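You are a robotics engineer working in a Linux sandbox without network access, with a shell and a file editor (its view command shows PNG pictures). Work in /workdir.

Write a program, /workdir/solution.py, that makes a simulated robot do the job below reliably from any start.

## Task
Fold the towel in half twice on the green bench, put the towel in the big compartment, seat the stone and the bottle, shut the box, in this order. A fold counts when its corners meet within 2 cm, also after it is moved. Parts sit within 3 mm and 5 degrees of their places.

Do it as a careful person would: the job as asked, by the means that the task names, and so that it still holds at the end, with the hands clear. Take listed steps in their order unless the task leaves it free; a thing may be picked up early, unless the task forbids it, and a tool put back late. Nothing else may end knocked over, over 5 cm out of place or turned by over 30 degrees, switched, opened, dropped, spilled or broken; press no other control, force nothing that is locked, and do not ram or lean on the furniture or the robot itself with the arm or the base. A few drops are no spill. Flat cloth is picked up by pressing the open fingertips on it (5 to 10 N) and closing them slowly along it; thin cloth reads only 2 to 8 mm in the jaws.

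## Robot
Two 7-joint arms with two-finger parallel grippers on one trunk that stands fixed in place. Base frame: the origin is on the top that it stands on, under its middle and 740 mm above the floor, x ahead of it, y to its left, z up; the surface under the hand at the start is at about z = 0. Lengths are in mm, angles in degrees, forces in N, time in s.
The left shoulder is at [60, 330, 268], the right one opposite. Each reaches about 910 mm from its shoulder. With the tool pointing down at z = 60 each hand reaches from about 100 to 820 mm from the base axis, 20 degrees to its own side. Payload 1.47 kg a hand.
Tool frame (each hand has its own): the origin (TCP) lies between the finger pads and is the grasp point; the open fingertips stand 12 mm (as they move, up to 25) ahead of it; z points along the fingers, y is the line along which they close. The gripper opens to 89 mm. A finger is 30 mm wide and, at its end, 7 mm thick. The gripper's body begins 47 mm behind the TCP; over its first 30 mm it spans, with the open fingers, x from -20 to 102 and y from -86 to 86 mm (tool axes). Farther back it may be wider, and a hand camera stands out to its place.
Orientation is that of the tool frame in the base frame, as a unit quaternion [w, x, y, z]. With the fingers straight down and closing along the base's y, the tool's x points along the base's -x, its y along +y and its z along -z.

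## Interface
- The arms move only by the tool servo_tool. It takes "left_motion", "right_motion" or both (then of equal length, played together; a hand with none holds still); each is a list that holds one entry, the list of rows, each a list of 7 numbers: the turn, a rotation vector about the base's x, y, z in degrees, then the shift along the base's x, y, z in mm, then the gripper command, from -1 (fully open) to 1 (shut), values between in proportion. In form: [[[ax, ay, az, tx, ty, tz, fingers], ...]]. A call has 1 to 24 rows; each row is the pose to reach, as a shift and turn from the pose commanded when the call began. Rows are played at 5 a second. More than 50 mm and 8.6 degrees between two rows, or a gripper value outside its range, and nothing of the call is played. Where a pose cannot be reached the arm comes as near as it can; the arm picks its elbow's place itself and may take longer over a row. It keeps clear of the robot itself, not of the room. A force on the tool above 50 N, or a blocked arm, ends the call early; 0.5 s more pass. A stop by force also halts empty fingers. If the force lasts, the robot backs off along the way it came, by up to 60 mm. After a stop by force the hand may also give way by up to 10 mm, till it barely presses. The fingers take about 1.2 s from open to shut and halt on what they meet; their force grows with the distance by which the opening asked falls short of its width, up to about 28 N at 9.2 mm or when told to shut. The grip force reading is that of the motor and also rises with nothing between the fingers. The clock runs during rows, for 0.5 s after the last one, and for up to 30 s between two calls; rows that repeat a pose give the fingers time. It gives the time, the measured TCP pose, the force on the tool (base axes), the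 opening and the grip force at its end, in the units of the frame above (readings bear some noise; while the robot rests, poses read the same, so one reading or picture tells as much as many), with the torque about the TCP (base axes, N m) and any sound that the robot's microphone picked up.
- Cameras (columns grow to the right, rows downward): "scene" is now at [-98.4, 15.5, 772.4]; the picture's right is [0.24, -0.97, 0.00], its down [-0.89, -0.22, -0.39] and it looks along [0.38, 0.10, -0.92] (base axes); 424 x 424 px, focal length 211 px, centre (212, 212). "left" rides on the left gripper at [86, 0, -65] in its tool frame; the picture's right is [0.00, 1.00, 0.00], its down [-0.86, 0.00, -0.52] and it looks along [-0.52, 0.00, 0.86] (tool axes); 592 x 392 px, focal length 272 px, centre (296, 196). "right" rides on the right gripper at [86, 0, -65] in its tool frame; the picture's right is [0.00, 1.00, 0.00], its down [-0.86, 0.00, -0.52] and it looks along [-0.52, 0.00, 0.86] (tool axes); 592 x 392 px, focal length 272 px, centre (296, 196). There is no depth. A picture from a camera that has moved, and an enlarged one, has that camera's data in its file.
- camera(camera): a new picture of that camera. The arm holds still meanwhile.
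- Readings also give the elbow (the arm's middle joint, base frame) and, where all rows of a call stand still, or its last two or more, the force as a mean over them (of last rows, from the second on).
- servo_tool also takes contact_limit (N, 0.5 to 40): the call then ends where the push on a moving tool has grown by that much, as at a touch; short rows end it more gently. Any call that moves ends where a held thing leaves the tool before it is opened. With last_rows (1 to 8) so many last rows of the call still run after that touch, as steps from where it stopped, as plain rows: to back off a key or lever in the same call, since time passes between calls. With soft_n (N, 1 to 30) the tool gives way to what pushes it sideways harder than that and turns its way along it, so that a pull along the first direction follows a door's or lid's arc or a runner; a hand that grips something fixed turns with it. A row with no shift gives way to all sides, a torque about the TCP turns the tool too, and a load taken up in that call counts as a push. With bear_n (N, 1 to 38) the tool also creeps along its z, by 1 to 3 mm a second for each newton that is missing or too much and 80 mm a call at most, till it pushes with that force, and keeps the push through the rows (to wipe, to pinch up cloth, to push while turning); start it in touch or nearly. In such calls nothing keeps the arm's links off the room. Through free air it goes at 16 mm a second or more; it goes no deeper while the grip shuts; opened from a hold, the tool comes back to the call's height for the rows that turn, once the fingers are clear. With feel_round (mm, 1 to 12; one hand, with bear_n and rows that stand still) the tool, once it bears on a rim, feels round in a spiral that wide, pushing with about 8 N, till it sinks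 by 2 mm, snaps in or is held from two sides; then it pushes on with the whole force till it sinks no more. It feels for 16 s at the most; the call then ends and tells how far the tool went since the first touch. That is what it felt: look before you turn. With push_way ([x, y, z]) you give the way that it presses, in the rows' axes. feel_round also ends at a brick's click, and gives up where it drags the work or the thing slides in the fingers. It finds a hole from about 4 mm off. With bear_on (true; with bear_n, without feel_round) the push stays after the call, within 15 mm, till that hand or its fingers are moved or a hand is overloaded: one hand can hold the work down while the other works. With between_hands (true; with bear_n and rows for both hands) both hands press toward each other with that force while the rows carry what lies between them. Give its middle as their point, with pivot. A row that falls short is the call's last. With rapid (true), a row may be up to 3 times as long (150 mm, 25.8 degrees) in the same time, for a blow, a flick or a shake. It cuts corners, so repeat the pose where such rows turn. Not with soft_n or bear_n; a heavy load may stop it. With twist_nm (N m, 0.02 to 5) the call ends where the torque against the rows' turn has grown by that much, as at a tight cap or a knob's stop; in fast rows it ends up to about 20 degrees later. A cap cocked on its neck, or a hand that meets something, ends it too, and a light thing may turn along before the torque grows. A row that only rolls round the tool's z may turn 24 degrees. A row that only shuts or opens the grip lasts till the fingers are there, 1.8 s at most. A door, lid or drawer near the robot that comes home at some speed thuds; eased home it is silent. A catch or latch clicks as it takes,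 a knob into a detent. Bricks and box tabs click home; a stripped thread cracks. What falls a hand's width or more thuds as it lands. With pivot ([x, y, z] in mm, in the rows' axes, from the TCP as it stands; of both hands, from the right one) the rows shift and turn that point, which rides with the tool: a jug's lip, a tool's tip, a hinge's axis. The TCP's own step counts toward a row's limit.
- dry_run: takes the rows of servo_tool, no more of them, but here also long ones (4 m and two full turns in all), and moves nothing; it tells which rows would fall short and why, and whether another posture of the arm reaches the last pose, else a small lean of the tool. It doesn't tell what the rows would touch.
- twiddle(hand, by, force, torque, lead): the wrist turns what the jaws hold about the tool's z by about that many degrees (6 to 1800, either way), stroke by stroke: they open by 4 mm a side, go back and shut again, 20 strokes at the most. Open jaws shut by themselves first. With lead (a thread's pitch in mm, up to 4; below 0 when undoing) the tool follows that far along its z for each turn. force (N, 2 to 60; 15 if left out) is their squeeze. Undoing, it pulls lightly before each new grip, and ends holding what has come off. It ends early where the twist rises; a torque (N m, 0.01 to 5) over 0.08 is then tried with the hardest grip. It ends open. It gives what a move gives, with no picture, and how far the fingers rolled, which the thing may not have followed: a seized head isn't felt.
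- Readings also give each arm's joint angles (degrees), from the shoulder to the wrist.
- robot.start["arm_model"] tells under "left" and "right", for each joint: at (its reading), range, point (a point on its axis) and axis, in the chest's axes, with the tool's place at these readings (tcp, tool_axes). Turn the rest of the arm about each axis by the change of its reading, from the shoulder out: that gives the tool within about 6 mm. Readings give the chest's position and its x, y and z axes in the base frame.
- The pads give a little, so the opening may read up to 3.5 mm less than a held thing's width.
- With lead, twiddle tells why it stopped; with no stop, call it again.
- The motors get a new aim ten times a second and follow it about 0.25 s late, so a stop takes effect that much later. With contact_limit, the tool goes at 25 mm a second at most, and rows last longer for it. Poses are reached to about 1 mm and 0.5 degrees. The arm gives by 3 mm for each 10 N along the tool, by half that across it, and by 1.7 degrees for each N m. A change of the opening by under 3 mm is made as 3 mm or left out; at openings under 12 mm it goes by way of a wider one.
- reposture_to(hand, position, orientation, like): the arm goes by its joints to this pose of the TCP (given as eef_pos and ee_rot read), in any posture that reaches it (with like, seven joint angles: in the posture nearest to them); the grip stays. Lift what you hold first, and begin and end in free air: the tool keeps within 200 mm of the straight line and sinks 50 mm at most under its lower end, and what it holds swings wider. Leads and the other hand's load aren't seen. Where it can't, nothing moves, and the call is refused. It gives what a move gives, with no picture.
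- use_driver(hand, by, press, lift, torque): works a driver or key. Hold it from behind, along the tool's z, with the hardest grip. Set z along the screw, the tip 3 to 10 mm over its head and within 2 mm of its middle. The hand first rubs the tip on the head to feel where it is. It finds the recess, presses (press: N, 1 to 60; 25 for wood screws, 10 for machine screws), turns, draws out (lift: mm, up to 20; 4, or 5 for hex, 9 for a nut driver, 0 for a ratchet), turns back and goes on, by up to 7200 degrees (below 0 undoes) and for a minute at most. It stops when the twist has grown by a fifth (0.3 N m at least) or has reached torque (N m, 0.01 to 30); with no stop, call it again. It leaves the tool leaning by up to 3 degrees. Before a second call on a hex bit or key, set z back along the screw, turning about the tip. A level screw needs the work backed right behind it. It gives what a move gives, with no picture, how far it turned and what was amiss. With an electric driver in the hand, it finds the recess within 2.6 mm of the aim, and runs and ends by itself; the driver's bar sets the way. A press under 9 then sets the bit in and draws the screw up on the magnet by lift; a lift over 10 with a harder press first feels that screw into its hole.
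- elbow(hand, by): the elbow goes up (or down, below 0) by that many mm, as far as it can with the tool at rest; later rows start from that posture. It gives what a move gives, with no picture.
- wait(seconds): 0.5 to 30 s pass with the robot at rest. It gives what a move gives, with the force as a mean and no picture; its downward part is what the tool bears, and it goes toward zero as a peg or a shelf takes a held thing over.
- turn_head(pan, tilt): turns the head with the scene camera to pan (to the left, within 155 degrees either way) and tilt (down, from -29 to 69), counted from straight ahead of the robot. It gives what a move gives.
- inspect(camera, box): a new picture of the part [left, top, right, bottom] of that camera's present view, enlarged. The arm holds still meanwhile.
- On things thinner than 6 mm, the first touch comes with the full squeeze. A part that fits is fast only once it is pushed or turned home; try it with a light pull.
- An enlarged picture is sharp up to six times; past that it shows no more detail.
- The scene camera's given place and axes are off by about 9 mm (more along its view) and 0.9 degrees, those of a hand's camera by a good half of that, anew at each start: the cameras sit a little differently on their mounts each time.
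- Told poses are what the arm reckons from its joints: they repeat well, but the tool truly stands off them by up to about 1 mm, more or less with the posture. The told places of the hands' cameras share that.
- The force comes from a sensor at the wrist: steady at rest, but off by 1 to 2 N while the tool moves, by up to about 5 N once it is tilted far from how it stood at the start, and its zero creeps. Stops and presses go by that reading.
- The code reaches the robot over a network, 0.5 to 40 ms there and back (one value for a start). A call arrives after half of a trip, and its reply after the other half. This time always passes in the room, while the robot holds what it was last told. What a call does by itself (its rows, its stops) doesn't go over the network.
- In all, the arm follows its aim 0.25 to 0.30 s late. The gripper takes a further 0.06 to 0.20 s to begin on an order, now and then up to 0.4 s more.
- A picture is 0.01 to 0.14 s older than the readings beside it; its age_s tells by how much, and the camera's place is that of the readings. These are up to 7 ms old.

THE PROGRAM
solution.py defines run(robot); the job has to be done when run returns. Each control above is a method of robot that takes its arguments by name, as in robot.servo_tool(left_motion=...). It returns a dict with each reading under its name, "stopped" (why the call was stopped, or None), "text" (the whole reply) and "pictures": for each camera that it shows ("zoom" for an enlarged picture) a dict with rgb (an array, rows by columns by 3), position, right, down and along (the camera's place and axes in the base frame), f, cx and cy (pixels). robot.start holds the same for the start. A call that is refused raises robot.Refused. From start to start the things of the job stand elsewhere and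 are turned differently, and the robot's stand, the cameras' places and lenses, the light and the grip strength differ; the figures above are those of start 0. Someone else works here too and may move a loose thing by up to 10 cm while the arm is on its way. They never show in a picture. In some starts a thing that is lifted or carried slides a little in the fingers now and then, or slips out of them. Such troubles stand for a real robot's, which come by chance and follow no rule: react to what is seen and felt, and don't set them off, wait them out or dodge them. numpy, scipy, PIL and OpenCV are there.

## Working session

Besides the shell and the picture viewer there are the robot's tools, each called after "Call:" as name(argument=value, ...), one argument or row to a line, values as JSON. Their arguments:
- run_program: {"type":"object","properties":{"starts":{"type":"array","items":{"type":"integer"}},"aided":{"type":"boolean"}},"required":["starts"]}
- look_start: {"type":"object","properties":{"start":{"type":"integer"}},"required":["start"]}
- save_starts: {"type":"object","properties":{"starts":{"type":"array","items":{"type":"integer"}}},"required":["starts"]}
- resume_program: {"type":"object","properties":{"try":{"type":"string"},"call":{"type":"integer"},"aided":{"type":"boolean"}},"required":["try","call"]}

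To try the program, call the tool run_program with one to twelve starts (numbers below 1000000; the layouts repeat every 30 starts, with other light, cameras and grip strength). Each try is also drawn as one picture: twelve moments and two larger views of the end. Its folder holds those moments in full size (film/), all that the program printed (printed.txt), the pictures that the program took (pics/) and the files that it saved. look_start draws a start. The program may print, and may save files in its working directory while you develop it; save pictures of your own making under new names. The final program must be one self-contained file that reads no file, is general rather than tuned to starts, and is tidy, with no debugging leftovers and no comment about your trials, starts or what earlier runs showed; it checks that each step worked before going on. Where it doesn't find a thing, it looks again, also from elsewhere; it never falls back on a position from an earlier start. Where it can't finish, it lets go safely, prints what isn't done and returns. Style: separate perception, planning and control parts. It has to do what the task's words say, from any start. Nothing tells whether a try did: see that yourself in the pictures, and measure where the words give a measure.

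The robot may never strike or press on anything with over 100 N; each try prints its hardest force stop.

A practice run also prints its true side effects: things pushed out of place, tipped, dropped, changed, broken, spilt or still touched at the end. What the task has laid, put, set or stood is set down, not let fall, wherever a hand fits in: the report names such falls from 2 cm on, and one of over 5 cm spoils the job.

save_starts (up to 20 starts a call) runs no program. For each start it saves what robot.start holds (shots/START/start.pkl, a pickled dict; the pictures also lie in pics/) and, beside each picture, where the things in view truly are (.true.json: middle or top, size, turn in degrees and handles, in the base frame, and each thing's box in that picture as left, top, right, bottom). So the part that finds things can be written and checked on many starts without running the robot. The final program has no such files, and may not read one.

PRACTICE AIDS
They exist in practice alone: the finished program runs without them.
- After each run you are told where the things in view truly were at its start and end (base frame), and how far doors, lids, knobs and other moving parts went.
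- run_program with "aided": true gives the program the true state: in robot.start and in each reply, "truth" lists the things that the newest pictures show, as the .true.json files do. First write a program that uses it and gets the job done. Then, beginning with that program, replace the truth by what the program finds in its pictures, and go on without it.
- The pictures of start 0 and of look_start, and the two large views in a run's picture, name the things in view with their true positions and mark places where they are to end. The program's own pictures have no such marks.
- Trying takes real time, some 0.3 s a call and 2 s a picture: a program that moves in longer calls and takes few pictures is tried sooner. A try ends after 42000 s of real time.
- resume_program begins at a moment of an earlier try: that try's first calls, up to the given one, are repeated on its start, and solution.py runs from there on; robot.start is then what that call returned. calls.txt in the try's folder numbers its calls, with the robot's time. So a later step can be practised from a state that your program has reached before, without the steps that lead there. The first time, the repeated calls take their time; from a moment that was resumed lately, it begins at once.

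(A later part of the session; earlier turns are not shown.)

View /workdir/dev/towels.png

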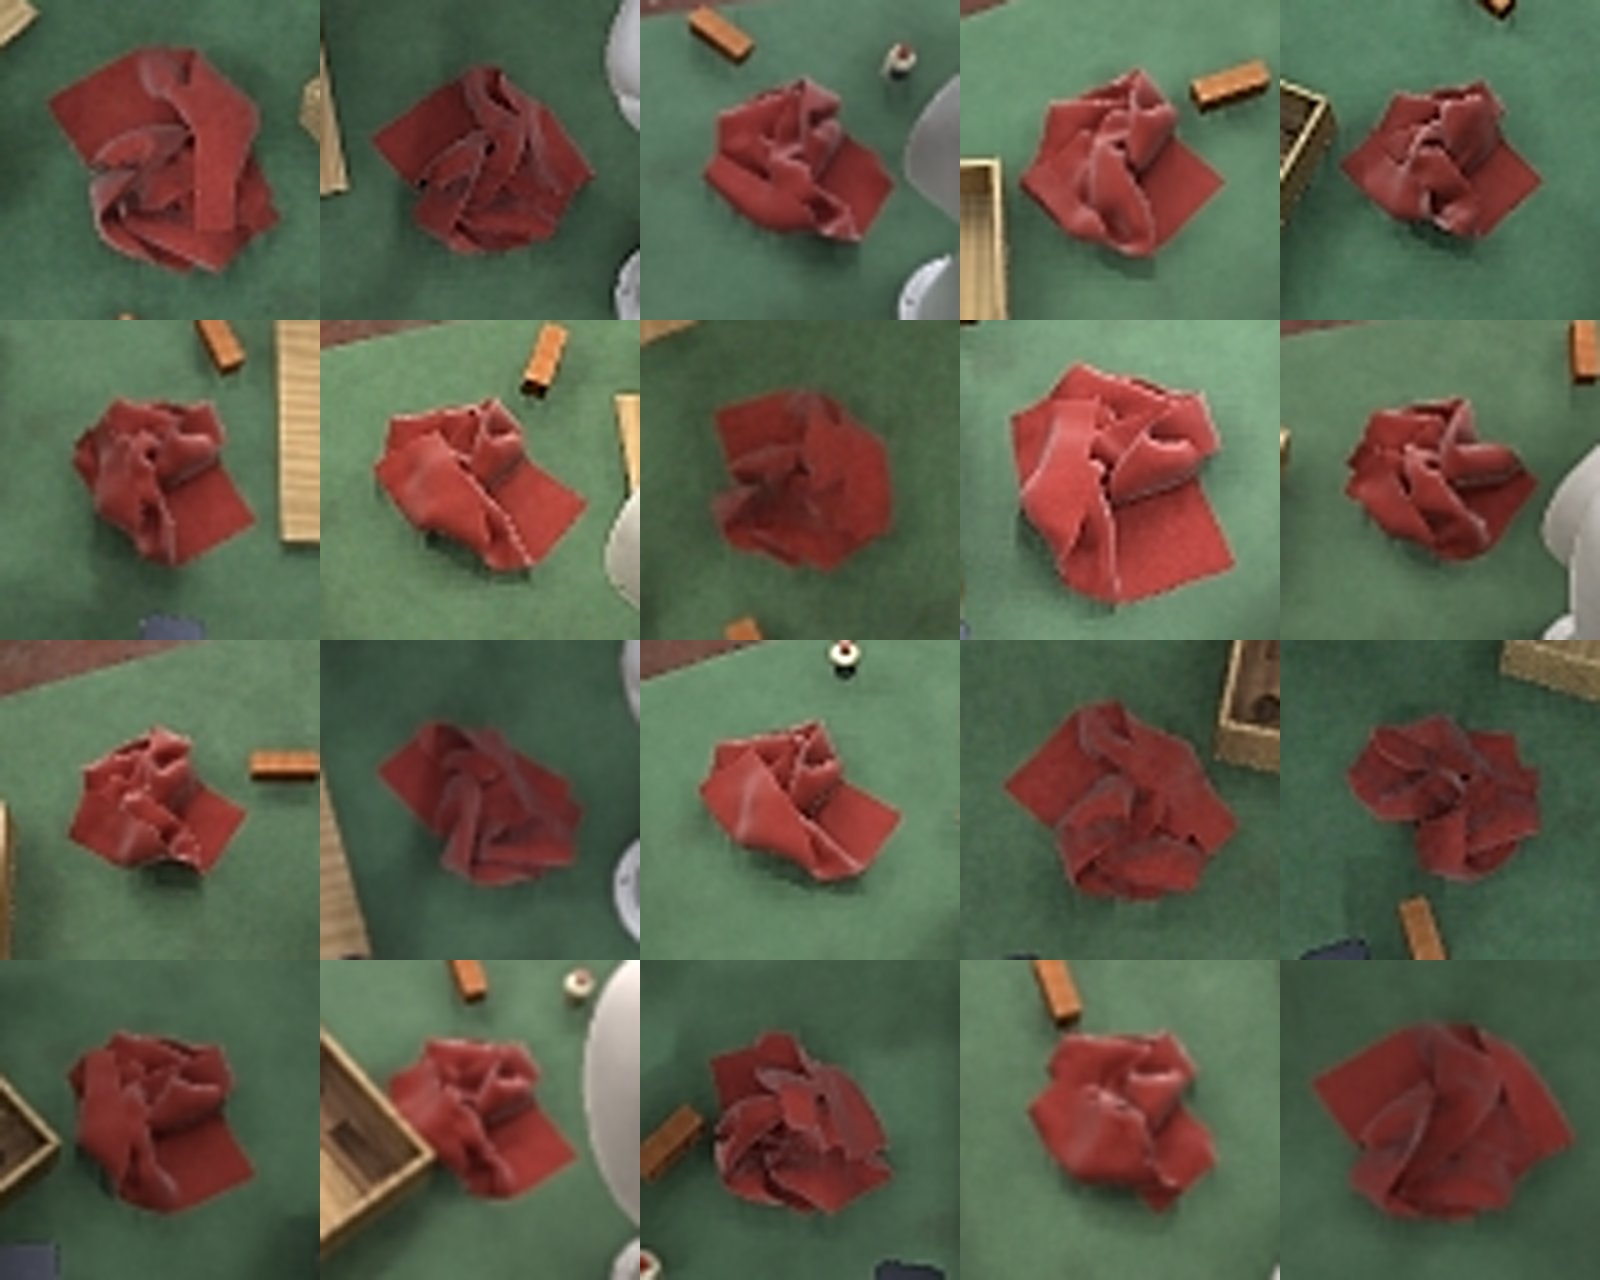

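```bash
cd /workdir; cat src/h_control.py; cat dev/tail.py dev/res.py
```

```text
# ======================================================================================
# Control
# ======================================================================================

class Arms:
    """Moves the arms and keeps the last readings and the commanded poses."""

    ROWS_PER_CALL = 21

    def __init__(self, robot):
        self.robot = robot
        self.reply = robot.start
        self.aim = {hand: self.pose(hand) for hand in HANDS}
        self.opening = {hand: min(self.width(hand) + 0.1, FULL_OPENING) for hand in HANDS}
        self.refused = []

    def pose(self, hand):
        w, x, y, z = self.reply[f"{hand}_ee_rot"]
        return Pose(np.array(self.reply[f"{hand}_eef_pos"], float), Rotation.from_quat([x, y, z, w]).as_matrix())

    def joints(self, hand):
        return np.array(self.reply[f"{hand}_joint angles"], float) * JOINT_SIGNS[hand]

    def width(self, hand):
        return float(self.reply[f"{hand}_grip_width"])

    def force(self, hand):
        return np.array(self.reply[f"{hand}_wrist_force"], float)

    def load(self, hand):
        """The force on the tool and the moment about its origin, in N and N mm."""
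        return np.array([self.reply[f"{hand}_wrist_force"], self.reply[f"{hand}_moment"]], float) * [[1], [1000]]

    def _rows(self, hand, poses, openings):
        """The rows for these poses; a hand that has fallen behind catches up over several of them."""
        aim, last, rows = self.aim[hand], self.aim[hand], []
        for pose, opening in zip(poses, openings):
            shift, swing = pose.point - last.point, turn_vector(pose.axes @ last.axes.T)
            part = 1 / max(1.0, norm(shift) / 49.0, norm(swing) / 8.5)
            last = Pose(last.point + part * shift, turn_matrix(part * swing) @ last.axes)
            rows.append([*turn_vector(last.axes @ aim.axes.T), *(last.point - aim.point), np.clip(1 - 2 * opening / FULL_OPENING, -1, 1)])
        return [np.array(rows).tolist()]

    def play(self, paths, openings=None, lenient=False, **options):
        """Plays a list of poses for each given hand. Returns whether a touch that was asked for ended it.

        With `lenient` the hands go on when something leaves their fingers or they fall a little short of a pose.
        """
        count = max(len(path) for path in paths.values())
        paths = {hand: list(path) + [path[-1]] * (count - len(path)) for hand, path in paths.items()}
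        grips = {hand: np.broadcast_to((openings or self.opening)[hand], count) for hand in paths}
        first = 0
        while first < count:
            part = slice(first, min(first + self.ROWS_PER_CALL, count))
            motions = {f"{hand}_motion": self._rows(hand, paths[hand][part], grips[hand][part]) for hand in paths}
            try:
                self.reply = self.robot.servo_tool(**motions, **options)
            except self.robot.Refused as refusal:
                raise Trouble(f"a move was refused: {refusal}")
            stopped = self.reply["stopped"] or ""
            hitch = re.search(r"row (\d+).*left the tool", stopped) if stopped else re.search(r"out of reach.*?row (\d+)", self.reply["text"])
            first = min(first + max(int(hitch[1]), 1), part.stop) if hitch else part.stop
            for hand in paths:
                self.opening[hand] = float(grips[hand][first - 1])
                lost = stopped or hitch or "bear_n" in options or "soft_n" in options
                self.aim[hand] = self.pose(hand) if lost else paths[hand][first - 1]
            if "as much as was asked" in stopped or "feel_round" in options:
                return True
            near = all(norm(self.pose(hand).point - paths[hand][first - 1].point) < (80 if stopped else 30) for hand in paths)
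            if (stopped or hitch) and not (lenient and hitch and near):
                raise Trouble(stopped or "out of reach")
        return False

    def move(self, goals, step=45.0, settle=0, **options):
        """Takes the given hands on straight ways to their goals, all arriving together."""
        count = max(len(straight(self.aim[hand], goal, step)) for hand, goal in goals.items())
        return self.play({hand: straight(self.aim[hand], goal, count=count) + [goal] * settle
                          for hand, goal in goals.items()}, **options)

    def shift(self, hand, shift, **options):
        return self.move({hand: self.aim[hand].shifted(shift)}, **options)

    def settle(self, hand, goal):
        """Moves to `goal` and takes up what the arm falls short of it."""
        self.move({hand: goal}, settle=1)
        pose = self.pose(hand)
        self.move({hand: Pose(2 * goal.point - pose.point, goal.axes @ pose.axes.T @ goal.axes)}, settle=1)

    def grip(self, openings, rows=1):
        ramps = {hand: np.linspace(self.opening[hand], opening, rows + 1)[1:] for hand, opening in openings.items()}
        self.play({hand: [self.aim[hand]] * rows for hand in openings}, ramps, lenient=True)

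    def open(self, hand):
        if self.opening[hand] < FULL_OPENING - 0.5:
            self.grip({hand: FULL_OPENING})

    def reposture(self, hand, joints):
        pose = arm_chain(hand, joints)[2]
        x, y, z, w = Rotation.from_matrix(pose.axes).as_quat()
        try:
            self.reply = self.robot.reposture_to(hand=hand, position=pose.point.tolist(), orientation=[w, x, y, z],
                                                 like=(joints * JOINT_SIGNS[hand]).tolist())
        except self.robot.Refused as refusal:
            self.refused.append((hand, joints))
            raise Trouble(f"a posture was refused: {refusal}")
        arrived = norm(self.pose(hand).point - pose.point) < 4.0
        self.aim[hand] = pose if arrived else self.pose(hand)
        if self.reply["stopped"] or not arrived:
            raise Trouble(self.reply["stopped"] or "the arm did not reach its posture")

    def wait(self, seconds):
        self.reply = self.robot.wait(seconds=seconds)


class Eyes:
    """Takes the pictures and learns how the cameras sit on their mounts."""

    def __init__(self, arms):
        self.arms = arms
        self.mounts = {name: [] for name in (*HANDS, "scene")}
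        self.last = {}

    def _view(self, name, picture):
        mount = np.median(self.mounts[name], axis=0) if self.mounts[name] else np.zeros(6)
        return View(picture, mount, self.last[name].bench_tint if name in self.last else None)

    def look(self, name):
        view = self._view(name, self.arms.robot.camera(camera=name)["pictures"][name])
        if name in HANDS and self.arms.width(name) > FULL_OPENING - 1 and len(self.mounts[name]) < 7:
            mount = hand_camera_mount(view, self.arms.pose(name), self.arms.width(name))
            if mount is not None:
                self.mounts[name].append(mount)
                view = view.mounted(np.median(self.mounts[name], axis=0))
        self.last[name] = view
        return view

    def enlarge(self, name, points):
        """A new picture of that part of a camera's last view in which these points lie."""
        whole = self.last[name]
        pixels, size = whole.project(points), np.array(whole.rgb.shape[1::-1])
        sides = size * min((np.ptp(pixels, axis=0) / size).max(), 1.0)
        first = ((pixels.min(0) + pixels.max(0) - sides) / 2).clip(0, size - sides)
        box = [int(value) for value in (*first, *(first + sides))]
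        return self._view(name, self.arms.robot.inspect(camera=name, box=box)["pictures"]["zoom"])


class Workplace:
    """Keeps what is known about the bench and takes the hands safely about it."""

    def __init__(self, robot):
        self.arms = Arms(robot)
        self.eyes = Eyes(self.arms)
        self.bench = self.wall = self.towel = None
        self.things = {}

    @property
    def room(self):
        prisms = {name: thing.prism for name, thing in self.things.items()}
        if self.towel is not None:
            prisms["towel"] = self.towel.prism
        point, normal = self.wall
        return Room(self.bench, [(point + normal * (20.0 if self.eyes.mounts["scene"] else 50.0), normal)], prisms,
                    self.arms.refused)

    def go(self, hand, joints, load=None):
        arms = self.arms
        room = self.room.without(load.name) if load else self.room
        points = arms.pose(hand).inward(load.skin) if load else None

        def gap_of(postures):
            return posture_gap(hand, postures, room, arms.joints(other(hand)), arms.width(hand), points)

        if np.abs(joints - arms.joints(hand)).max() > 1.0:
            route = find_route(hand, arms.joints(hand), joints, gap_of, room)
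            if route is None:
                arms.refused.append((hand, joints))
                raise Trouble(f"no clear way for the {hand} arm")
            for posture in route:
                arms.reposture(hand, posture)

    def travel(self, hand, pose, load=None):
        joints = upright_posture(hand, pose)
        if joint_slack(joints) < 0:
            raise Trouble(f"the {hand} arm cannot take that pose")
        self.go(hand, joints, load)

    def rise(self, *hands):
        """Takes the hands up from the bench, round whatever part of the robot is over them."""
        for _ in range(3):
            low = {hand: self.arms.aim[hand].at(125.0) for hand in hands if self.arms.aim[hand].point[2] < 115.0}
            try:
                return low and self.arms.move(low)
            except Trouble:
                for hand in low:
                    self._give_way(hand)

    def rest(self, *hands):
        """Takes the hands out of the way; where one is in the other's way, it parts them first."""
        self.rise(*hands)
        order = sorted(hands, key=lambda hand: norm(self.arms.aim[hand].point - SHOULDER[hand]))
        for tries_left in range(5, -1, -1):
            try:
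                for hand in order:
                    self.go(hand, resting_posture(hand))
                return
            except Trouble:
                self.arms.refused[:] = [(arm, joints) for arm, joints in self.arms.refused if (joints != resting_posture(arm)).any()]
                if not tries_left:
                    raise
                self._give_way(hand)
                order = [other(hand), hand]

    def _give_way(self, hand):
        """Rights a hand and shifts it a little, the way that gives its arm the most room."""
        arms, aim = self.arms, self.arms.aim[hand]
        axes = turn_matrix(35 * np.cross(UP, aim.axes[:, 2])) @ aim.axes
        goals = [Pose(aim.point + 40 * unit(way), axes) for way in itertools.product((-1, 0, 1), (-1, 0, 1), (0, 1))]
        postures = np.array([follow(hand, arms.joints(hand), [goal])[0] for goal in goals])
        margins = np.minimum(arm_margin(hand, postures, self.room.without("towel").with_open_box(), arms.width(hand)),
                             arms_gap({hand: postures, other(hand): arms.joints(other(hand))}) - 33)
        with contextlib.suppress(Trouble):
            arms.move({hand: goals[margins.argmax()]}, step=15.0, lenient=True)

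    def _aim_camera(self, target, distance, avoid=None):
        """Points a hand's camera at a target from well away from the point `avoid`. Returns the hand, or None."""
        for hand in sorted(HANDS * 2, key=lambda hand: abs(norm(target - SHOULDER[hand]) - 480)):
            joints = looking_posture(hand, target, distance, self.room, self.arms.joints(hand), avoid)
            if joints is not None:
                self.rest(other(hand))
                self.rise(hand)
                with contextlib.suppress(Trouble):
                    self.go(hand, joints)
                    self.arms.open(hand)
                    return hand
        self.rest(*HANDS)
        return None

    def look_at(self, target, distance=340.0, avoid=None):
        hand = self._aim_camera(target, distance, avoid)
        return self.eyes.look(hand) if hand else self.eyes.enlarge("scene", target + drum(200, 0, 40))

    def scan(self, points, distance):
        """Three enlarged pictures of some points from a row of places, and then one of all that is round them."""
        arms, target = self.arms, (points.min(0) + points.max(0)) / 2
        hand = self._aim_camera(target, distance) or self._aim_camera(target, 400.0)
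        if hand is None:
            raise Trouble("no hand gets a look at the towel")
        whole, start = self.eyes.look(hand), arms.aim[hand]
        shifts = np.linspace(-0.38, 0.38, 11)[:, None] * distance * start.axes[:, 1]
        ends = []
        for way in (shifts[5::-1], shifts[5:]):
            postures = follow(hand, arms.joints(hand), [start.shifted(shift) for shift in way])
            gaps = posture_gap(hand, postures, self.room, arms.joints(other(hand)))
            ends.append(way[np.cumprod(np.minimum(posture_margin(hand, postures, self.room), gaps - 10)[1:] > 0).sum()])
        views = []
        for shift in np.linspace(*ends, 3)[[0, 2, 1]]:
            arms.move({hand: start.shifted(shift)}, settle=2, lenient=True)
            views.append(self.eyes.enlarge(hand, points - shift))
        return views + [whole]

    def _note(self, views, names):
        """Notes where the views show the named things."""
        found = [find_thing(view, name, self.bench) for view in views for name in names]
        for thing, _ in sorted(found, key=lambda match: -match[1]):
            if thing and thing.name not in self.things and all(
                    known.prism.distance(thing.centre) > 0 for known in self.things.values()):
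                self.things[thing.name] = turn_insert_ahead(views, thing) if thing.name == "box" else thing

    def search(self, names, looks):
        """Looks for things anew: with the head, then with the hands wherever the bare bench has not been seen."""
        for name in names:
            self.things.pop(name, None)
        self.rest(*HANDS)
        views = overview = [self.eyes.enlarge("scene", at_height(self.bench.outward((along, 0.0)), 0.0) + drum(330, 0, 40))
                            for along in (-290.0, 0.0, 290.0)]
        unseen = replace(self.bench, size=np.subtract(self.bench.size, 60)).lattice(20)
        for looks_left in range(looks, -1, -1):
            self._note(views, [name for name in names if name not in self.things])
            for view in views:
                points = at_height(unseen, 0.0)
                unseen = unseen[(view.sample(view.material("bench"), view.project(points)) < 0.5) | (view.pixel_size(points) > 2.4)]
            hidden = unseen[self.room.without("towel").clearance(unseen) > 12]
            if set(names) <= set(self.things) or not len(hidden) or not looks_left:
                break
            near = norm(hidden[:, None] - hidden) < 130
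            spot = hidden[near[near.sum(1).argmax()]].mean(0)
            views = [self.look_at(at_height(spot, 0.0))]
            unseen = unseen[norm(unseen - spot) > 110]
        return overview

    def measure(self, name):
        """Looks at a thing from near by; searches the bench, the box and the lid if it is not where it was."""
        if name not in self.things or not self._look_round(self.things[name]):
            last = self.things.get(name)
            self.search([name], 10)
            guesses = [self.things[name]] if name in self.things else []
            guesses += [Thing(name, standing(prism.centre, last.yaw if last else 0.0))
                        for prism in self.room.without(name, "stone", "bottle").prisms.values()]
            if not any(self._look_round(guess) for guess in guesses):
                raise Trouble(f"the {name} was not found")
        return self.things[name]

    def _look_round(self, guess):
        """Looks for a thing near a guess, from two sides if need be. Returns whether it is found."""
        name, target = guess.name, at_height(guess.centre, 20.0)
        distance = 340.0 if name in ("box", "lid") else 270.0
        views = []
        for _ in range(2):
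            views.append(self.look_at(target, distance, views[0].pose.point if views else None))
            if self.recognise(views[-1], guess):
                return True
        thing = name != "box" and locate_roughly(views, name, guess.centre, guess.yaw)
        if thing:
            self.things[name] = thing
        return bool(thing)

    def recognise(self, view, guess):
        """Notes where a view shows a thing lying on the bare bench near a guess. Returns whether it does."""
        name = guess.name
        thing, support = fit_thing([view], name, (*guess.centre, guess.yaw), standing if guess.upright else lying)
        if support < 0.6 or not looks_right(view, thing):
            thing, _ = find_thing(view, name, disc(guess.centre, 250.0))
        others = self.room.without(name, "towel", "stone", "bottle").prisms.values() if name != "box" else ()
        if thing is None or any(prism.distance(thing.prism.lattice(20)).min() < -6 for prism in others):
            return False
        self.things[name] = turn_insert_ahead([view], thing) if name == "box" else thing
        return True

    def find_towel(self, near=None):
        """Looks at the towel till nearly all of its outline has been seen against the bench, and then scans it."""
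        if near is None:
            self.rest(*HANDS)
            near = Towel([self.eyes.look("scene")], self.bench).prism.centre
        views = []
        for _ in range(3):
            views.append(self.look_at(at_height(near, 0.0), 500.0, views[-1].pose.point if views else None))
            self.towel = Towel(views, self.bench)
            if (~self.towel.free).sum() < 60:
                break
            near = (self.towel.prism.centre + self.towel.outline[~self.towel.free].mean(0)) / 2
        self._note(views, [name for name in SEATS if name not in self.things])
        rim = self.towel.outline + 25 * unit(self.towel.outline - self.towel.prism.centre)
        distance = np.clip(1.15 * norm(np.array(self.towel.prism.size)), 360.0, 500.0)
        self.towel = Towel(self.scan(at_height(rim, 5.0), distance) + views * (len(views) > 1), self.bench)
        return self.towel

    def _learn_mount(self, hand):
        """Shows a hand's camera its open fingers before one background after another."""
        self.arms.open(hand)
        for wrist in (0.0, 100.0, -100.0, 50.0, -50.0):
            if len(self.eyes.mounts[hand]) < 3:
                self.go(hand, np.r_[resting_posture(hand)[:6], wrist])
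                self.eyes.look(hand)
        self.rest(hand)

    def survey(self):
        self.arms.reply = self.arms.robot.turn_head(pan=0.0, tilt=62.0)
        self.bench, self.wall = find_bench(self.eyes.look("scene"))
        self.rest(*HANDS)
        for hand in HANDS:
            self._learn_mount(hand)
        self.arms.reply = self.arms.robot.turn_head(pan=float(self.bench.centre[1] / 15), tilt=62.0)
        self.bench, self.wall = find_bench(self.eyes.look("scene"))
        overview = self.search(["box", "lid"], 5)
        self.eyes.mounts["scene"] = [scene_camera_mount(overview, [self.measure("lid"), self.measure("box")])]
        self.eyes.last["scene"] = self.eyes.last["scene"].mounted(self.eyes.mounts["scene"][0])
        self.bench, self.wall = find_bench(self.eyes.last["scene"])
        self.search(["stone", "bottle"], 5)
import sys, time, pickle, traceback, functools
np.set_printoptions(precision=1, suppress=True, linewidth=220)
_S = dict(t0=time.time(), truth={}, n=0, place=None, calls=0)
def note(*a):
    p = _S['place']
    with open('log.txt', 'a') as f: print(f"[{_S['calls']} {p.arms.reply['time'] if p else 0:.0f}s]", *[round(float(x), 2) if isinstance(x, (float, np.floating)) else x for x in a], file=f)
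class Spy:
    def __init__(s, r): s.r = r; s.start = r.start; s.Refused = r.Refused
    def __getattr__(s, k):
        def call(**kw):
            _S['calls'] += 1
            out = getattr(s.r, k)(**kw)
            for t in out.get('truth') or []: _S['truth'][t['name']] = t
            if out['stopped'] and 'as much as' not in out['stopped']: note('STOP', k, out['stopped'])
            for l in out['text'].split('\n'):
                if 'sound' in l or 'thud' in l or 'heard' in l or 'reach' in l: note('TEXT', l)
            if k in ('camera', 'inspect'):
                p = _S['place']; pic = list(out['pictures'].values())[0]; m = p.eyes.mounts[kw['camera']]
                pickle.dump(dict(pic=pic, cam=kw['camera'], mount=np.median(m, 0) if m else np.zeros(6), truth=out.get('truth'), tool={h: (p.arms.pose(h).point, p.arms.pose(h).axes, p.arms.width(h)) for h in HANDS}), open(f"v{_S['calls']:03d}.pkl", 'wb'))
                pk = _S.get('packer')
                if pk and pk.name and out.get('truth'):
                    t = [t for t in out['truth'] if t['name'] == NAMES[pk.name]]
                    if t:
                        t = t[0]; c = pk.held.pose.outward([0, 0, t['size'][2] / 2])
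                        note('INHAND', pk.name, (np.array(t['centre']) - c) @ p.arms.pose(pk.hand).axes, 'yaw', 0 if pk.name == 'bottle' else wrap(t['yaw'] - pk.held.yaw, 180), 'tilt', t['tilt'], 'w', p.arms.width(pk.hand))
            return out
        return call
NAMES = {'box': 'cleaning kit box', 'lid': 'kit box lid', 'stone': 'oilstone', 'bottle': 'dropper bottle'}
def brief(x):
    if isinstance(x, Thing): return f"{x.name}@{x.pose.point} {x.yaw:.1f}{'' if x.upright else ' lying'}"
    if isinstance(x, Carry): return f"carry {x.hand} to {x.goal.point} worth {x.worth:.0f}"
    if isinstance(x, (tuple, list)): return '(' + ','.join(brief(y) for y in x) + ')'
    if isinstance(x, (float, np.floating)): return f'{x:.2f}'
    if isinstance(x, (str, int, bool, np.bool_, np.ndarray)) or x is None: return str(x)
    return '.'
def trace(owner, name):
    f = owner[name] if isinstance(owner, dict) else getattr(owner, name)
    @functools.wraps(f)
    def g(*a, **k):
        t = time.process_time(); out = f(*a, **k); note(name, *[x for x in a if isinstance(x, str)], '->', brief(out), f'cpu {time.process_time()-t:.1f}'); return out
    owner.__setitem__(name, g) if isinstance(owner, dict) else setattr(owner, name, g)
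def _init(s, *a):
    Exception.__init__(s, *a); note('TROUBLE', *a); _S.setdefault('troubles', []).append(str(a[0])[:60])
Trouble.__init__ = _init
import os, json, fcntl
def pop_variant():
    with open('/workdir/dev/queue.json', 'r+') as f:
        fcntl.flock(f, fcntl.LOCK_EX); q = json.load(f); v = q.pop(0); f.seek(0); f.truncate(); json.dump(q, f)
    return v
def restore(robot, path):
    d = pickle.load(open('/workdir/runs/' + path, 'rb'))
    place = _S['place'] = Workplace(Spy(robot))
    place.bench, place.wall = Rect(**d['bench']), d['wall']
    place.things = {n: Thing(n, Pose(**p)) for n, p in d['things'].items()}
    place.eyes.mounts = d['mounts']
    for t in robot.start.get('truth') or []: _S['truth'][t['name']] = t
    return place, d.get('stroke') and (Stroke(**{k: v for k, v in d['stroke'][0].items() if k in Stroke.__dataclass_fields__}), d['stroke'][1])
def keep(place, stroke=None, station=None):
    pickle.dump(dict(bench=vars(place.bench), wall=place.wall, things={n: vars(t.pose) for n, t in place.things.items()}, mounts=place.eyes.mounts, stroke=stroke and (vars(stroke), station)), open(f"s{_S['calls']:03d}.pkl", 'wb'))
def KK(): return np.array(_S['truth']['towel']['own_corners'], float)
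def tw(tag, frame=None, out=print):
    t = _S['truth'].get('towel'); K = KK(); D = norm(K[:, None] - K)
    L = K if frame is None else np.c_[Rect(frame[:2], frame[2], (0, 0)).inward(K), K[:, 2]]
    out(tag, 'top', int(t['top_z']), str(L.round().astype(int).tolist()).replace(' ', ''), *np.sort(D[np.triu_indices(4, 1)]).round().astype(int)[[1, 5]])
FILM = []
def snap(place, hand, box=None, tag=''):
    r = place.arms.robot
    out = r.inspect(camera=hand, box=box) if box else r.camera(camera=hand)
    im = np.ascontiguousarray(list(out['pictures'].values())[0]['rgb']).astype(np.uint8)
    im = cv2.resize(im, (int(im.shape[1] * 300 / im.shape[0]), 300), interpolation=cv2.INTER_AREA)
    cv2.putText(im, tag, (4, 14), 0, 0.5, (255, 255, 0)); FILM.append(im)
    ims = FILM + [np.zeros_like(FILM[0])] * (-len(FILM) % 4 * (len(FILM) > 4)); w = max(i.shape[1] for i in ims)
    ims = [np.pad(i, ((0, 0), (0, w - i.shape[1]), (0, 0))) for i in ims]
    cv2.imwrite('strip.png', np.vstack([np.hstack(ims[i:i + 4]) for i in range(0, len(ims), 4)])[..., ::-1])
```

```bash
cd /workdir/dev; python3 all.py 117_start3; cat all.py; cat lg.sh
```

```text
from views import *
r=sys.argv[1]; ns=sorted(int(os.path.basename(f)[1:-4]) for f in glob.glob(f'/workdir/runs/{r}/v*.pkl')); lo,hi=(int(x) for x in sys.argv[2:4]) if len(sys.argv)>3 else (0,9999)
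ims=[]
for n in ns:
    if lo<=n<=hi:
        v=load(f'/workdir/runs/{r}/v{n:03d}.pkl'); im=v.rgb.astype(np.uint8)
        if im.shape[1]>500: im=im[:,130:462]
        im=cv2.resize(im,(332,392)); cv2.putText(im,str(n),(3,14),0,0.5,(255,255,0)); ims.append(im)
save(ims,6)
#!/bin/bash
# usage: lg.sh RUN [pattern]
grep -E "${2:-COURSE|TOWEL|span|resting|TROUBLE|bitten}" runs/$1/log.txt | sed -e 's/Stroke(kind=//; s/Jaw(hand=//g; s/np.float64//g; s/, to_and_fro=/ /; s/offsets=//; s/width=//; s/length=//; s/side=//g; s/lean=//g; s/\.0\b//g; s/, /,/g; s/TOWEL //; s/array//g' | cut -c1-200
```

View /workdir/dev/m.png

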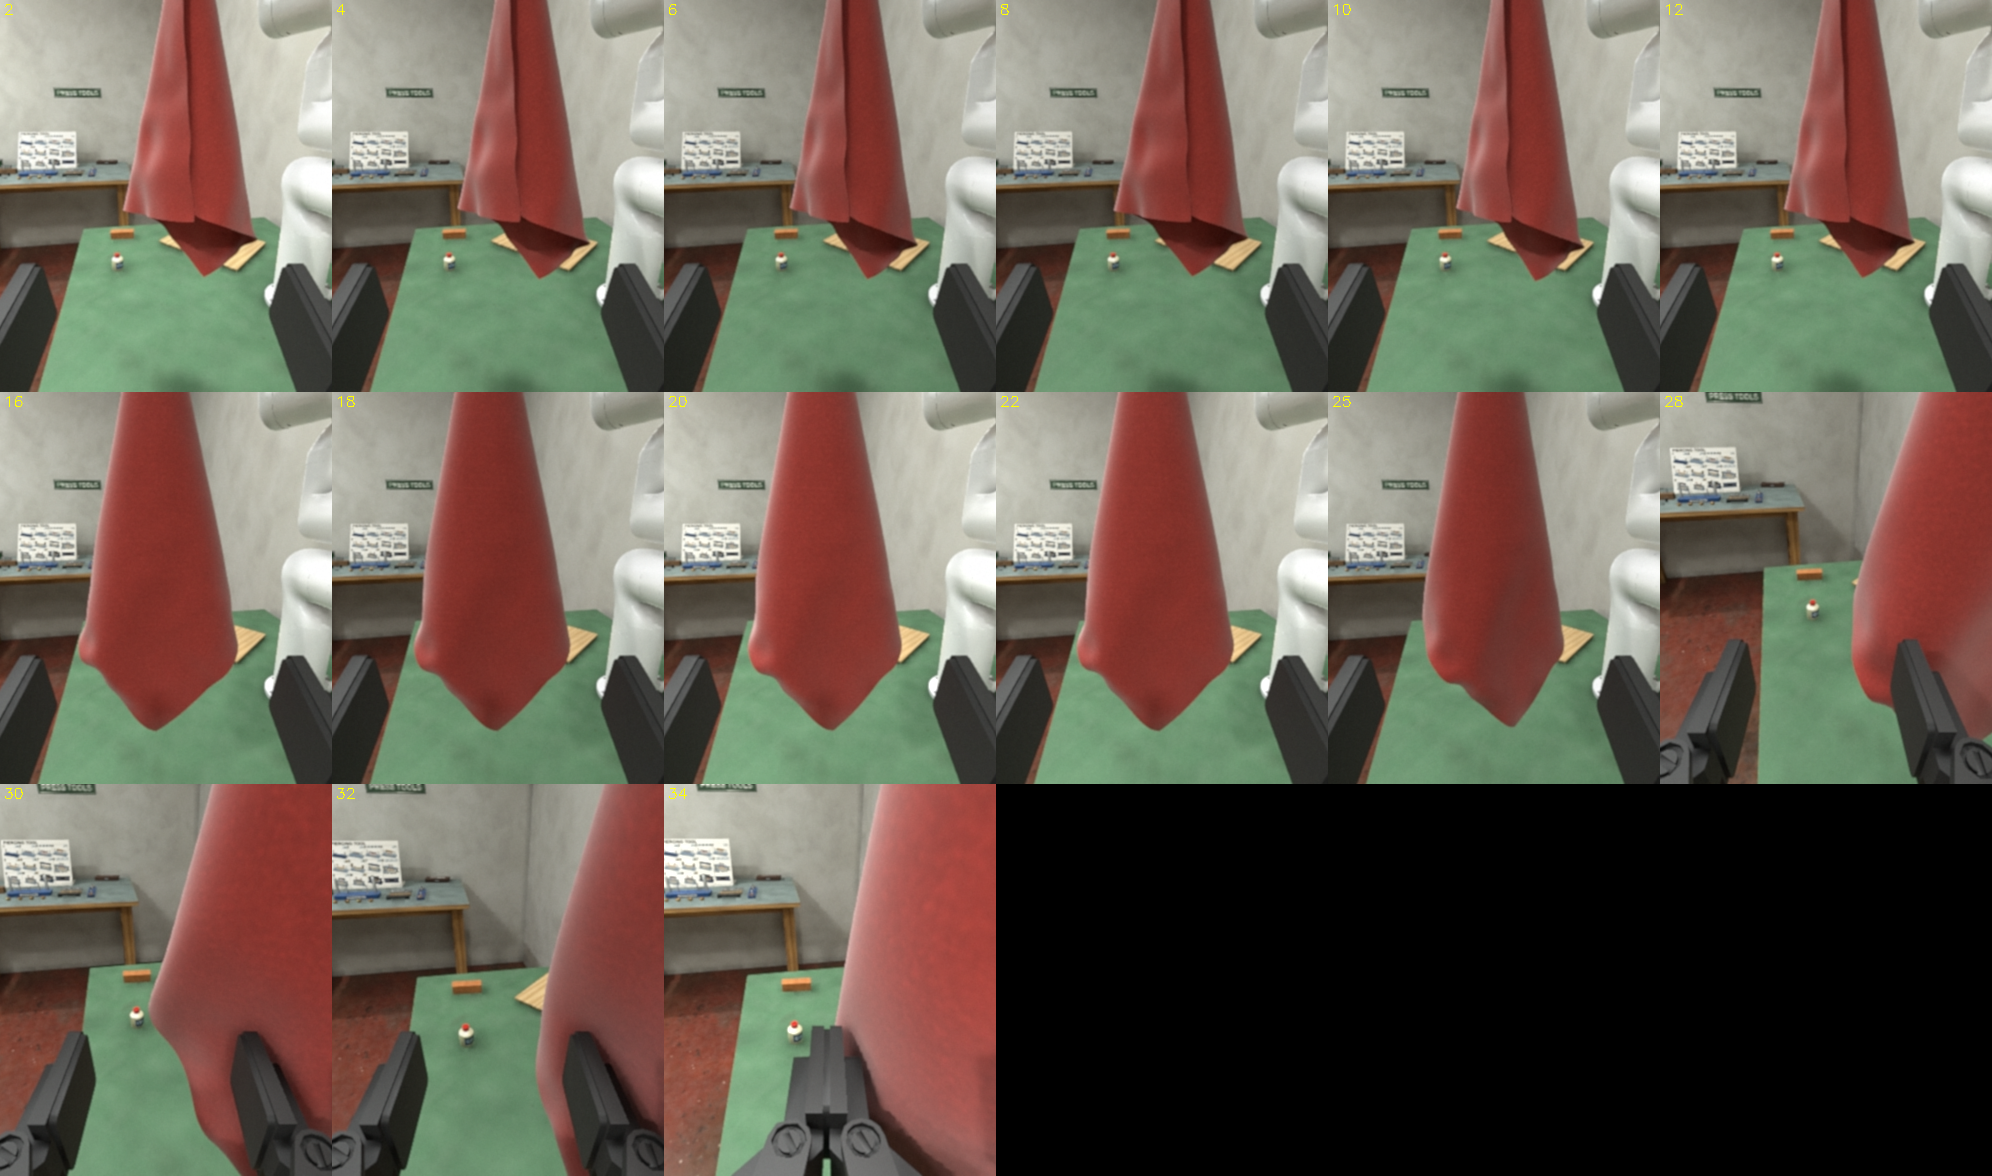

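```bash
cd /workdir; ls -d runs/115* runs/116*; for r in runs/115*; do echo $r; grep -E "SPIN first [0]|COURSE|bitten|TOP" $r/log.txt | cut -c1-220; done; cat dev/views.py; cat src/e_arm.py | sed -n 1,142p
```

```text
runs/115_start1
runs/115_start19
runs/115_start3
runs/115_start6
runs/116_start3
runs/115_start1
[81 155s] bitten [(3.6, 4.3)]
runs/115_start19
[60 110s] STOP reposture_to stopped (right hand): the held thing left the tool; the commanded pose is now the measured one
[92 165s] bitten [(2.9, 4.3)]
runs/115_start3
[79 139s] bitten [(2.9, 3.9)]
runs/115_start6
from truth import *
import pickle,glob,sys,os
np.set_printoptions(precision=2,suppress=True,linewidth=200)
def load(f):
    d=pickle.load(open(f,'rb')); v=View(d['pic'],d['mount']); v.d=d
    v.truth={t['name']:t for t in d['truth'] or []}
    v.tool={h:Pose(np.array(p),np.array(a)) for h,(p,a,w) in d['tool'].items()}; v.width={h:w for h,(p,a,w) in d['tool'].items()}
    v.cam=d['cam']; v.file=f
    return v
def run_views(r):
    return [load(f) for f in sorted(glob.glob(f'/workdir/runs/{r}/v*.pkl'))]
def true_thing(v,n):
    t=v.truth.get(NAMES[n])
    return t and Thing(n,standing(t['centre'],t['yaw'],t['centre'][2]-t['size'][2]/2))
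def save(ims,cols=3,out='/workdir/dev/m.png'):
    h=max(i.shape[0] for i in ims); w=max(i.shape[1] for i in ims)
    ims=[np.pad(i,((0,h-i.shape[0]),(0,w-i.shape[1]),(0,0))) for i in ims]
    while len(ims)%cols: ims.append(np.zeros_like(ims[0]))
    cv2.imwrite(out,np.vstack([np.hstack(ims[i:i+cols]) for i in range(0,len(ims),cols)])[...,::-1])


# ======================================================================================
# Planning: the arms and the room
# ======================================================================================

JOINT_SIGNS = {"left": np.array([-1, 1, -1, 1, -1, 1, -1]), "right": np.ones(7)}
JOINT_LOW = np.array([-175, -116, -175, -3, -175, -95, -175])
JOINT_HIGH = np.array([175, 118, 175, 181, 175, 178, 175])
LINKS = np.array([[0, 0, 0], [0, 0, 0], [52.5, 0, 293], [-77.5, 0, 342.5], [0, 0, 0], [-76, 0, 97], [0, 0, 150]])
# Spheres round the links: joint, place in that joint's axes, radius.
ARM_SPHERES = [(1, (0, 55, 0), 55), (1, (0, -55, 0), 55), (1, (0, 0, 100), 80), (1, (0, 0, 200), 58),
               (2, (52, 50, 293), 50), (2, (52, -50, 293), 50), (2, (15, 0, 260), 58),
               (3, (-77, 0, 60), 58), (3, (-77, 0, 150), 48), (3, (-77, 0, 240), 55),
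               (5, (0, 35, 0), 44), (5, (0, -35, 0), 44), (5, (-76, 0, 0), 42), (5, (-76, 0, 60), 42),
               (6, (0, 14, 30), 40), (6, (0, -14, 30), 40), (6, (0, 25, 76), 29), (6, (0, -25, 76), 29),
               (6, (-86, 0, 85), 22), (6, (42, 0, 53), 22), (6, (0, 0, 125), 20), (6, (0, 0, 158), 17)]
SPHERE_JOINTS = np.array([sphere[0] for sphere in ARM_SPHERES])
SPHERE_PLACES = np.array([sphere[1] for sphere in ARM_SPHERES], float)
SPHERE_RADII = np.array([sphere[2] for sphere in ARM_SPHERES], float)
WRIST_SPHERES = slice(9, 16)
# The fixed parts of the robot, as upright or leaning rods: foot, head, radius.
POSTS = [((60, 330, 0), (60, 330, 268), 50), ((60, -330, 0), (60, -330, 268), 50),
         ((0, 0, 0), (0, 0, 30), 46), ((0, 0, 60), (-162, 0, 730), 24)]


def gripper_points(opening):
    """Points on the skin of the fingers, their linkage, the gripper's body and its camera, in tool axes."""
    tip, half = tip_length(opening), opening / 2
    side = [(14, half + 6, tip), (15, half + 12.5, tip - 10), (15, half + 12.5, tip - 28), (15, half + 15, tip - 45),
            (12, half + 30, tip - 54), (12, 50 + 0.4 * opening, -38), (26, 50, -47), (26, 0, -47)]
    points = [(x * sx, y * sy, z) for x, y, z in side for sx in (-1, 0, 1) for sy in (-1, 1)]
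    points += [(x, y, -49) for x in (70, 102) for y in (-16, 16)]
    return np.stack([np.stack(np.broadcast_arrays(*point, tip)[:3], -1) for point in points], -2)


def arm_chain(hand, joints):
    """Origins and axes of the seven joints, and the tool's pose, for any array of postures."""
    joints = np.asarray(joints, float)
    origin, frame = np.broadcast_to(SHOULDER[hand], joints.shape[:-1] + (3,)), np.eye(3)
    origins, frames = [], []
    for index in range(7):
        frame = frame @ turn(2 - index % 2, joints[..., index])
        origins.append(origin)
        frames.append(frame)
        origin = origin + frame @ LINKS[index]
    return np.stack(origins, -2), np.stack(frames, -3), Pose(origin, frame * [-1, -1, 1])


def arm_spheres(hand, joints):
    origins, frames, _ = arm_chain(hand, joints)
    return origins[..., SPHERE_JOINTS, :] + (frames[..., SPHERE_JOINTS, :, :] @ SPHERE_PLACES[..., None])[..., 0]


def upright_posture(hand, pose):
    """Joint angles with the elbow straight up for any array of poses; NaN where the arm is too short."""
    point = np.asarray(pose.point, float)
    ahead = np.broadcast_to(pose.axes[..., 2], point.shape)
    flange = point - 247.0 * ahead - SHOULDER[hand]
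    upper, lower = norm(LINKS[2]), norm(LINKS[3])
    forearm = outward = unit(flange * [1, 1, 0])
    with np.errstate(invalid="ignore"):
        for last in [False] * 13 + [True]:
            offset = unit(forearm - ahead * (forearm * ahead).sum(-1, keepdims=True))
            wrist = flange - offset * np.where((offset * outward).sum(-1, keepdims=True) > -0.3, 76.0, -76.0)
            span = norm(wrist)
            cosines = np.stack([(upper ** 2 + span ** 2 - lower ** 2) / (2 * upper * span),
                                (lower ** 2 + span ** 2 - upper ** 2) / (2 * lower * span)])
            bends = np.degrees(np.arccos(cosines if last else cosines.clip(-1, 1)))
            slope = np.degrees(np.arctan2(norm(wrist[..., :2]), wrist[..., 2]))
            swing, lift, reach = heading(wrist), slope - bends[0] - 10.16, slope + bends[1] + 12.75
            frame = turn(2, swing) @ turn(1, reach)
            forearm = frame[..., 2]
        rest = np.swapaxes(frame, -1, -2) @ (pose.axes * [-1, -1, 1])
        bent = np.sign((offset * (flange - wrist)).sum(-1, keepdims=True))
        joints = np.stack([swing, lift, 0 * swing, reach - lift, heading(bent * rest[..., 2]),
                           bent[..., 0] * np.degrees(np.arccos(rest[..., 2, 2].clip(-1, 1))),
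                           heading(bent * rest[..., 2, :] * [-1, 1, 1])], -1)
        return np.where(norm(arm_chain(hand, joints)[2].point - point)[..., None] < 1.0, joints, np.nan)


def follow(hand, joints, poses):
    """The postures that the arm goes through along rows: it moves its joints as little as it can."""
    joints, postures = np.array(joints, float), []
    for pose in poses:
        for _ in range(3):
            origins, frames, tool = arm_chain(hand, joints)
            axes = np.array([frames[index][:, 2 - index % 2] for index in range(7)])
            jacobian = np.vstack([np.cross(axes, tool.point - origins).T / 1000, axes.T])
            error = np.r_[(pose.point - tool.point) / 1000, np.radians(turn_vector(pose.axes @ tool.axes.T))]
            step = jacobian.T @ np.linalg.solve(jacobian @ jacobian.T + 1e-5 * np.eye(6), error)
            joints = joints + np.degrees(step.clip(-0.3, 0.3))
        reached = norm(arm_chain(hand, joints)[2].point - pose.point) < 3.0
        postures.append(joints if reached else joints * np.nan)
    return np.array(postures)


def joint_slack(joints):
    return np.nan_to_num(np.minimum(joints - JOINT_LOW, JOINT_HIGH - joints).min(-1), nan=-90.0)


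def arms_gap(joints):
    left, right = (arm_spheres(hand, joints[hand]) for hand in HANDS)
    squares = (left ** 2).sum(-1)[..., None] + (right ** 2).sum(-1)[..., None, :] - 2 * left @ np.swapaxes(right, -1, -2)
    gaps = np.sqrt(np.abs(squares)) - (SPHERE_RADII[:, None] + SPHERE_RADII)
    return np.nan_to_num(gaps.min((-1, -2)), nan=-99.0)


def room_gap(hand, joints, walls):
    """Least distance of the arm from the walls (point, inward normal) and from the robot's fixed parts."""
    spheres = arm_spheres(hand, joints)
    gaps = [((spheres[..., :2] - point) @ normal - SPHERE_RADII).min(-1) for point, normal in walls]
    for foot, head, radius in POSTS:
        rod = np.subtract(head, foot)
        own = norm(np.subtract(head, SHOULDER[hand])) < 1
        chosen = SPHERE_JOINTS >= 5 if own else SPHERE_JOINTS >= 0
        offsets = spheres[..., chosen, :] - foot
        along = (offsets @ rod / (rod @ rod)).clip(0, 1)[..., None]
        gaps.append((norm(offsets - along * rod) - radius - SPHERE_RADII[chosen]).min(-1))
    return np.nan_to_num(np.min(gaps, axis=0), nan=-99.0)


def reach_slack(joints):
    """How much farther the arm could stretch."""
    return np.nan_to_num(649.0 * (1 - np.cos(np.radians(joints[..., 3] - 22.9) / 2)) - 3.0, nan=-99.0)


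def things_gap(pose, local_points, prisms):
    """Least distance from the prisms of points that ride with the tool."""
    points = pose.point[..., None, :] + local_points @ np.swapaxes(pose.axes, -1, -2)
    gap = np.full(points.shape[:-2], 999.0)
    for prism in prisms:
        gap = np.minimum(gap, np.maximum(prism.distance(points), points[..., 2] - prism.height).min(-1))
    return np.nan_to_num(gap, nan=-99.0)


def straight(start, goal, step=45.0, count=None):
    """Poses on the straight way from `start` (left out) to `goal`."""
    shift, twist = goal.point - start.point, turn_vector(goal.axes @ start.axes.T)
    count = count or int(max(1, np.ceil(norm(shift) / step), np.ceil(norm(twist) / 8.0)))
    return [Pose(start.point + shift * part, turn_matrix(twist * part) @ start.axes)
            for part in np.arange(1, count + 1) / count]grep: runs/115_start6/log.txt: No such file or directory
```

```bash
cd /workdir/dev; ls ../runs/115_start3 | tr '\n' ' '; echo; ls ../runs/116_start3 | tr '\n' ' '; cat > x2.py <<'E'
from views import *
vs=run_views('116_start3')
for v in vs[:10]:
    K=np.array(v.truth['towel']['own_corners']); print(os.path.basename(v.file), v.cam, v.tool['left'].inward(K).round().tolist())
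E
python3 x2.py; python3 all.py 116_start3 0 40
```

```text
calls.txt film film.png log.txt pics printed.txt s080.pkl solution.py v002.pkl v006.pkl v008.pkl v010.pkl v012.pkl v014.pkl v016.pkl v018.pkl v021.pkl v022.pkl v023.pkl v024.pkl v026.pkl v029.pkl v032.pkl v035.pkl v038.pkl v039.pkl v040.pkl v041.pkl v043.pkl v045.pkl v047.pkl v049.pkl v051.pkl v053.pkl v056.pkl v061.pkl v064.pkl v077.pkl 
calls.txt film film.png log.txt pics printed.txt s004.pkl s039.pkl solution.py v005.pkl v007.pkl v009.pkl v011.pkl v013.pkl v015.pkl v017.pkl v019.pkl v020.pkl v022.pkl v025.pkl v027.pkl v030.pkl v032.pkl v040.pkl v042.pkl v044.pkl v046.pkl v048.pkl v050.pkl v052.pkl v054.pkl v055.pkl v005.pkl right [[71.0, 19.0, 299.0], [-51.0, -33.0, 365.0], [-55.0, 12.0, 207.0], [36.0, 41.0, 25.0]]
v007.pkl right [[68.0, 18.0, 301.0], [-49.0, -40.0, 365.0], [-59.0, 9.0, 207.0], [40.0, 41.0, 26.0]]
v009.pkl right [[74.0, 4.0, 301.0], [-48.0, -39.0, 366.0], [-60.0, 8.0, 207.0], [53.0, 34.0, 28.0]]
v011.pkl right [[70.0, -6.0, 302.0], [-40.0, -42.0, 366.0], [-61.0, 0.0, 206.0], [62.0, 27.0, 29.0]]
v013.pkl right [[64.0, -10.0, 303.0], [-38.0, -45.0, 366.0], [-61.0, -2.0, 207.0], [64.0, 24.0, 34.0]]
v015.pkl right [[62.0, -1.0, 303.0], [-59.0, -36.0, 364.0], [-56.0, 26.0, 209.0], [63.0, 24.0, 32.0]]
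v017.pkl right [[56.0, -4.0, 305.0], [-30.0, -61.0, 366.0], [-77.0, 13.0, 207.0], [61.0, 26.0, 30.0]]
v019.pkl right [[53.0, -4.0, 305.0], [-8.0, -60.0, 366.0], [-82.0, -4.0, 207.0], [62.0, 24.0, 32.0]]
v020.pkl left [[53.0, -4.0, 305.0], [-7.0, -59.0, 366.0], [-83.0, -5.0, 207.0], [62.0, 23.0, 32.0]]
v022.pkl right [[61.0, -5.0, 304.0], [-35.0, -54.0, 366.0], [-76.0, 31.0, 208.0], [62.0, 26.0, 21.0]]
```

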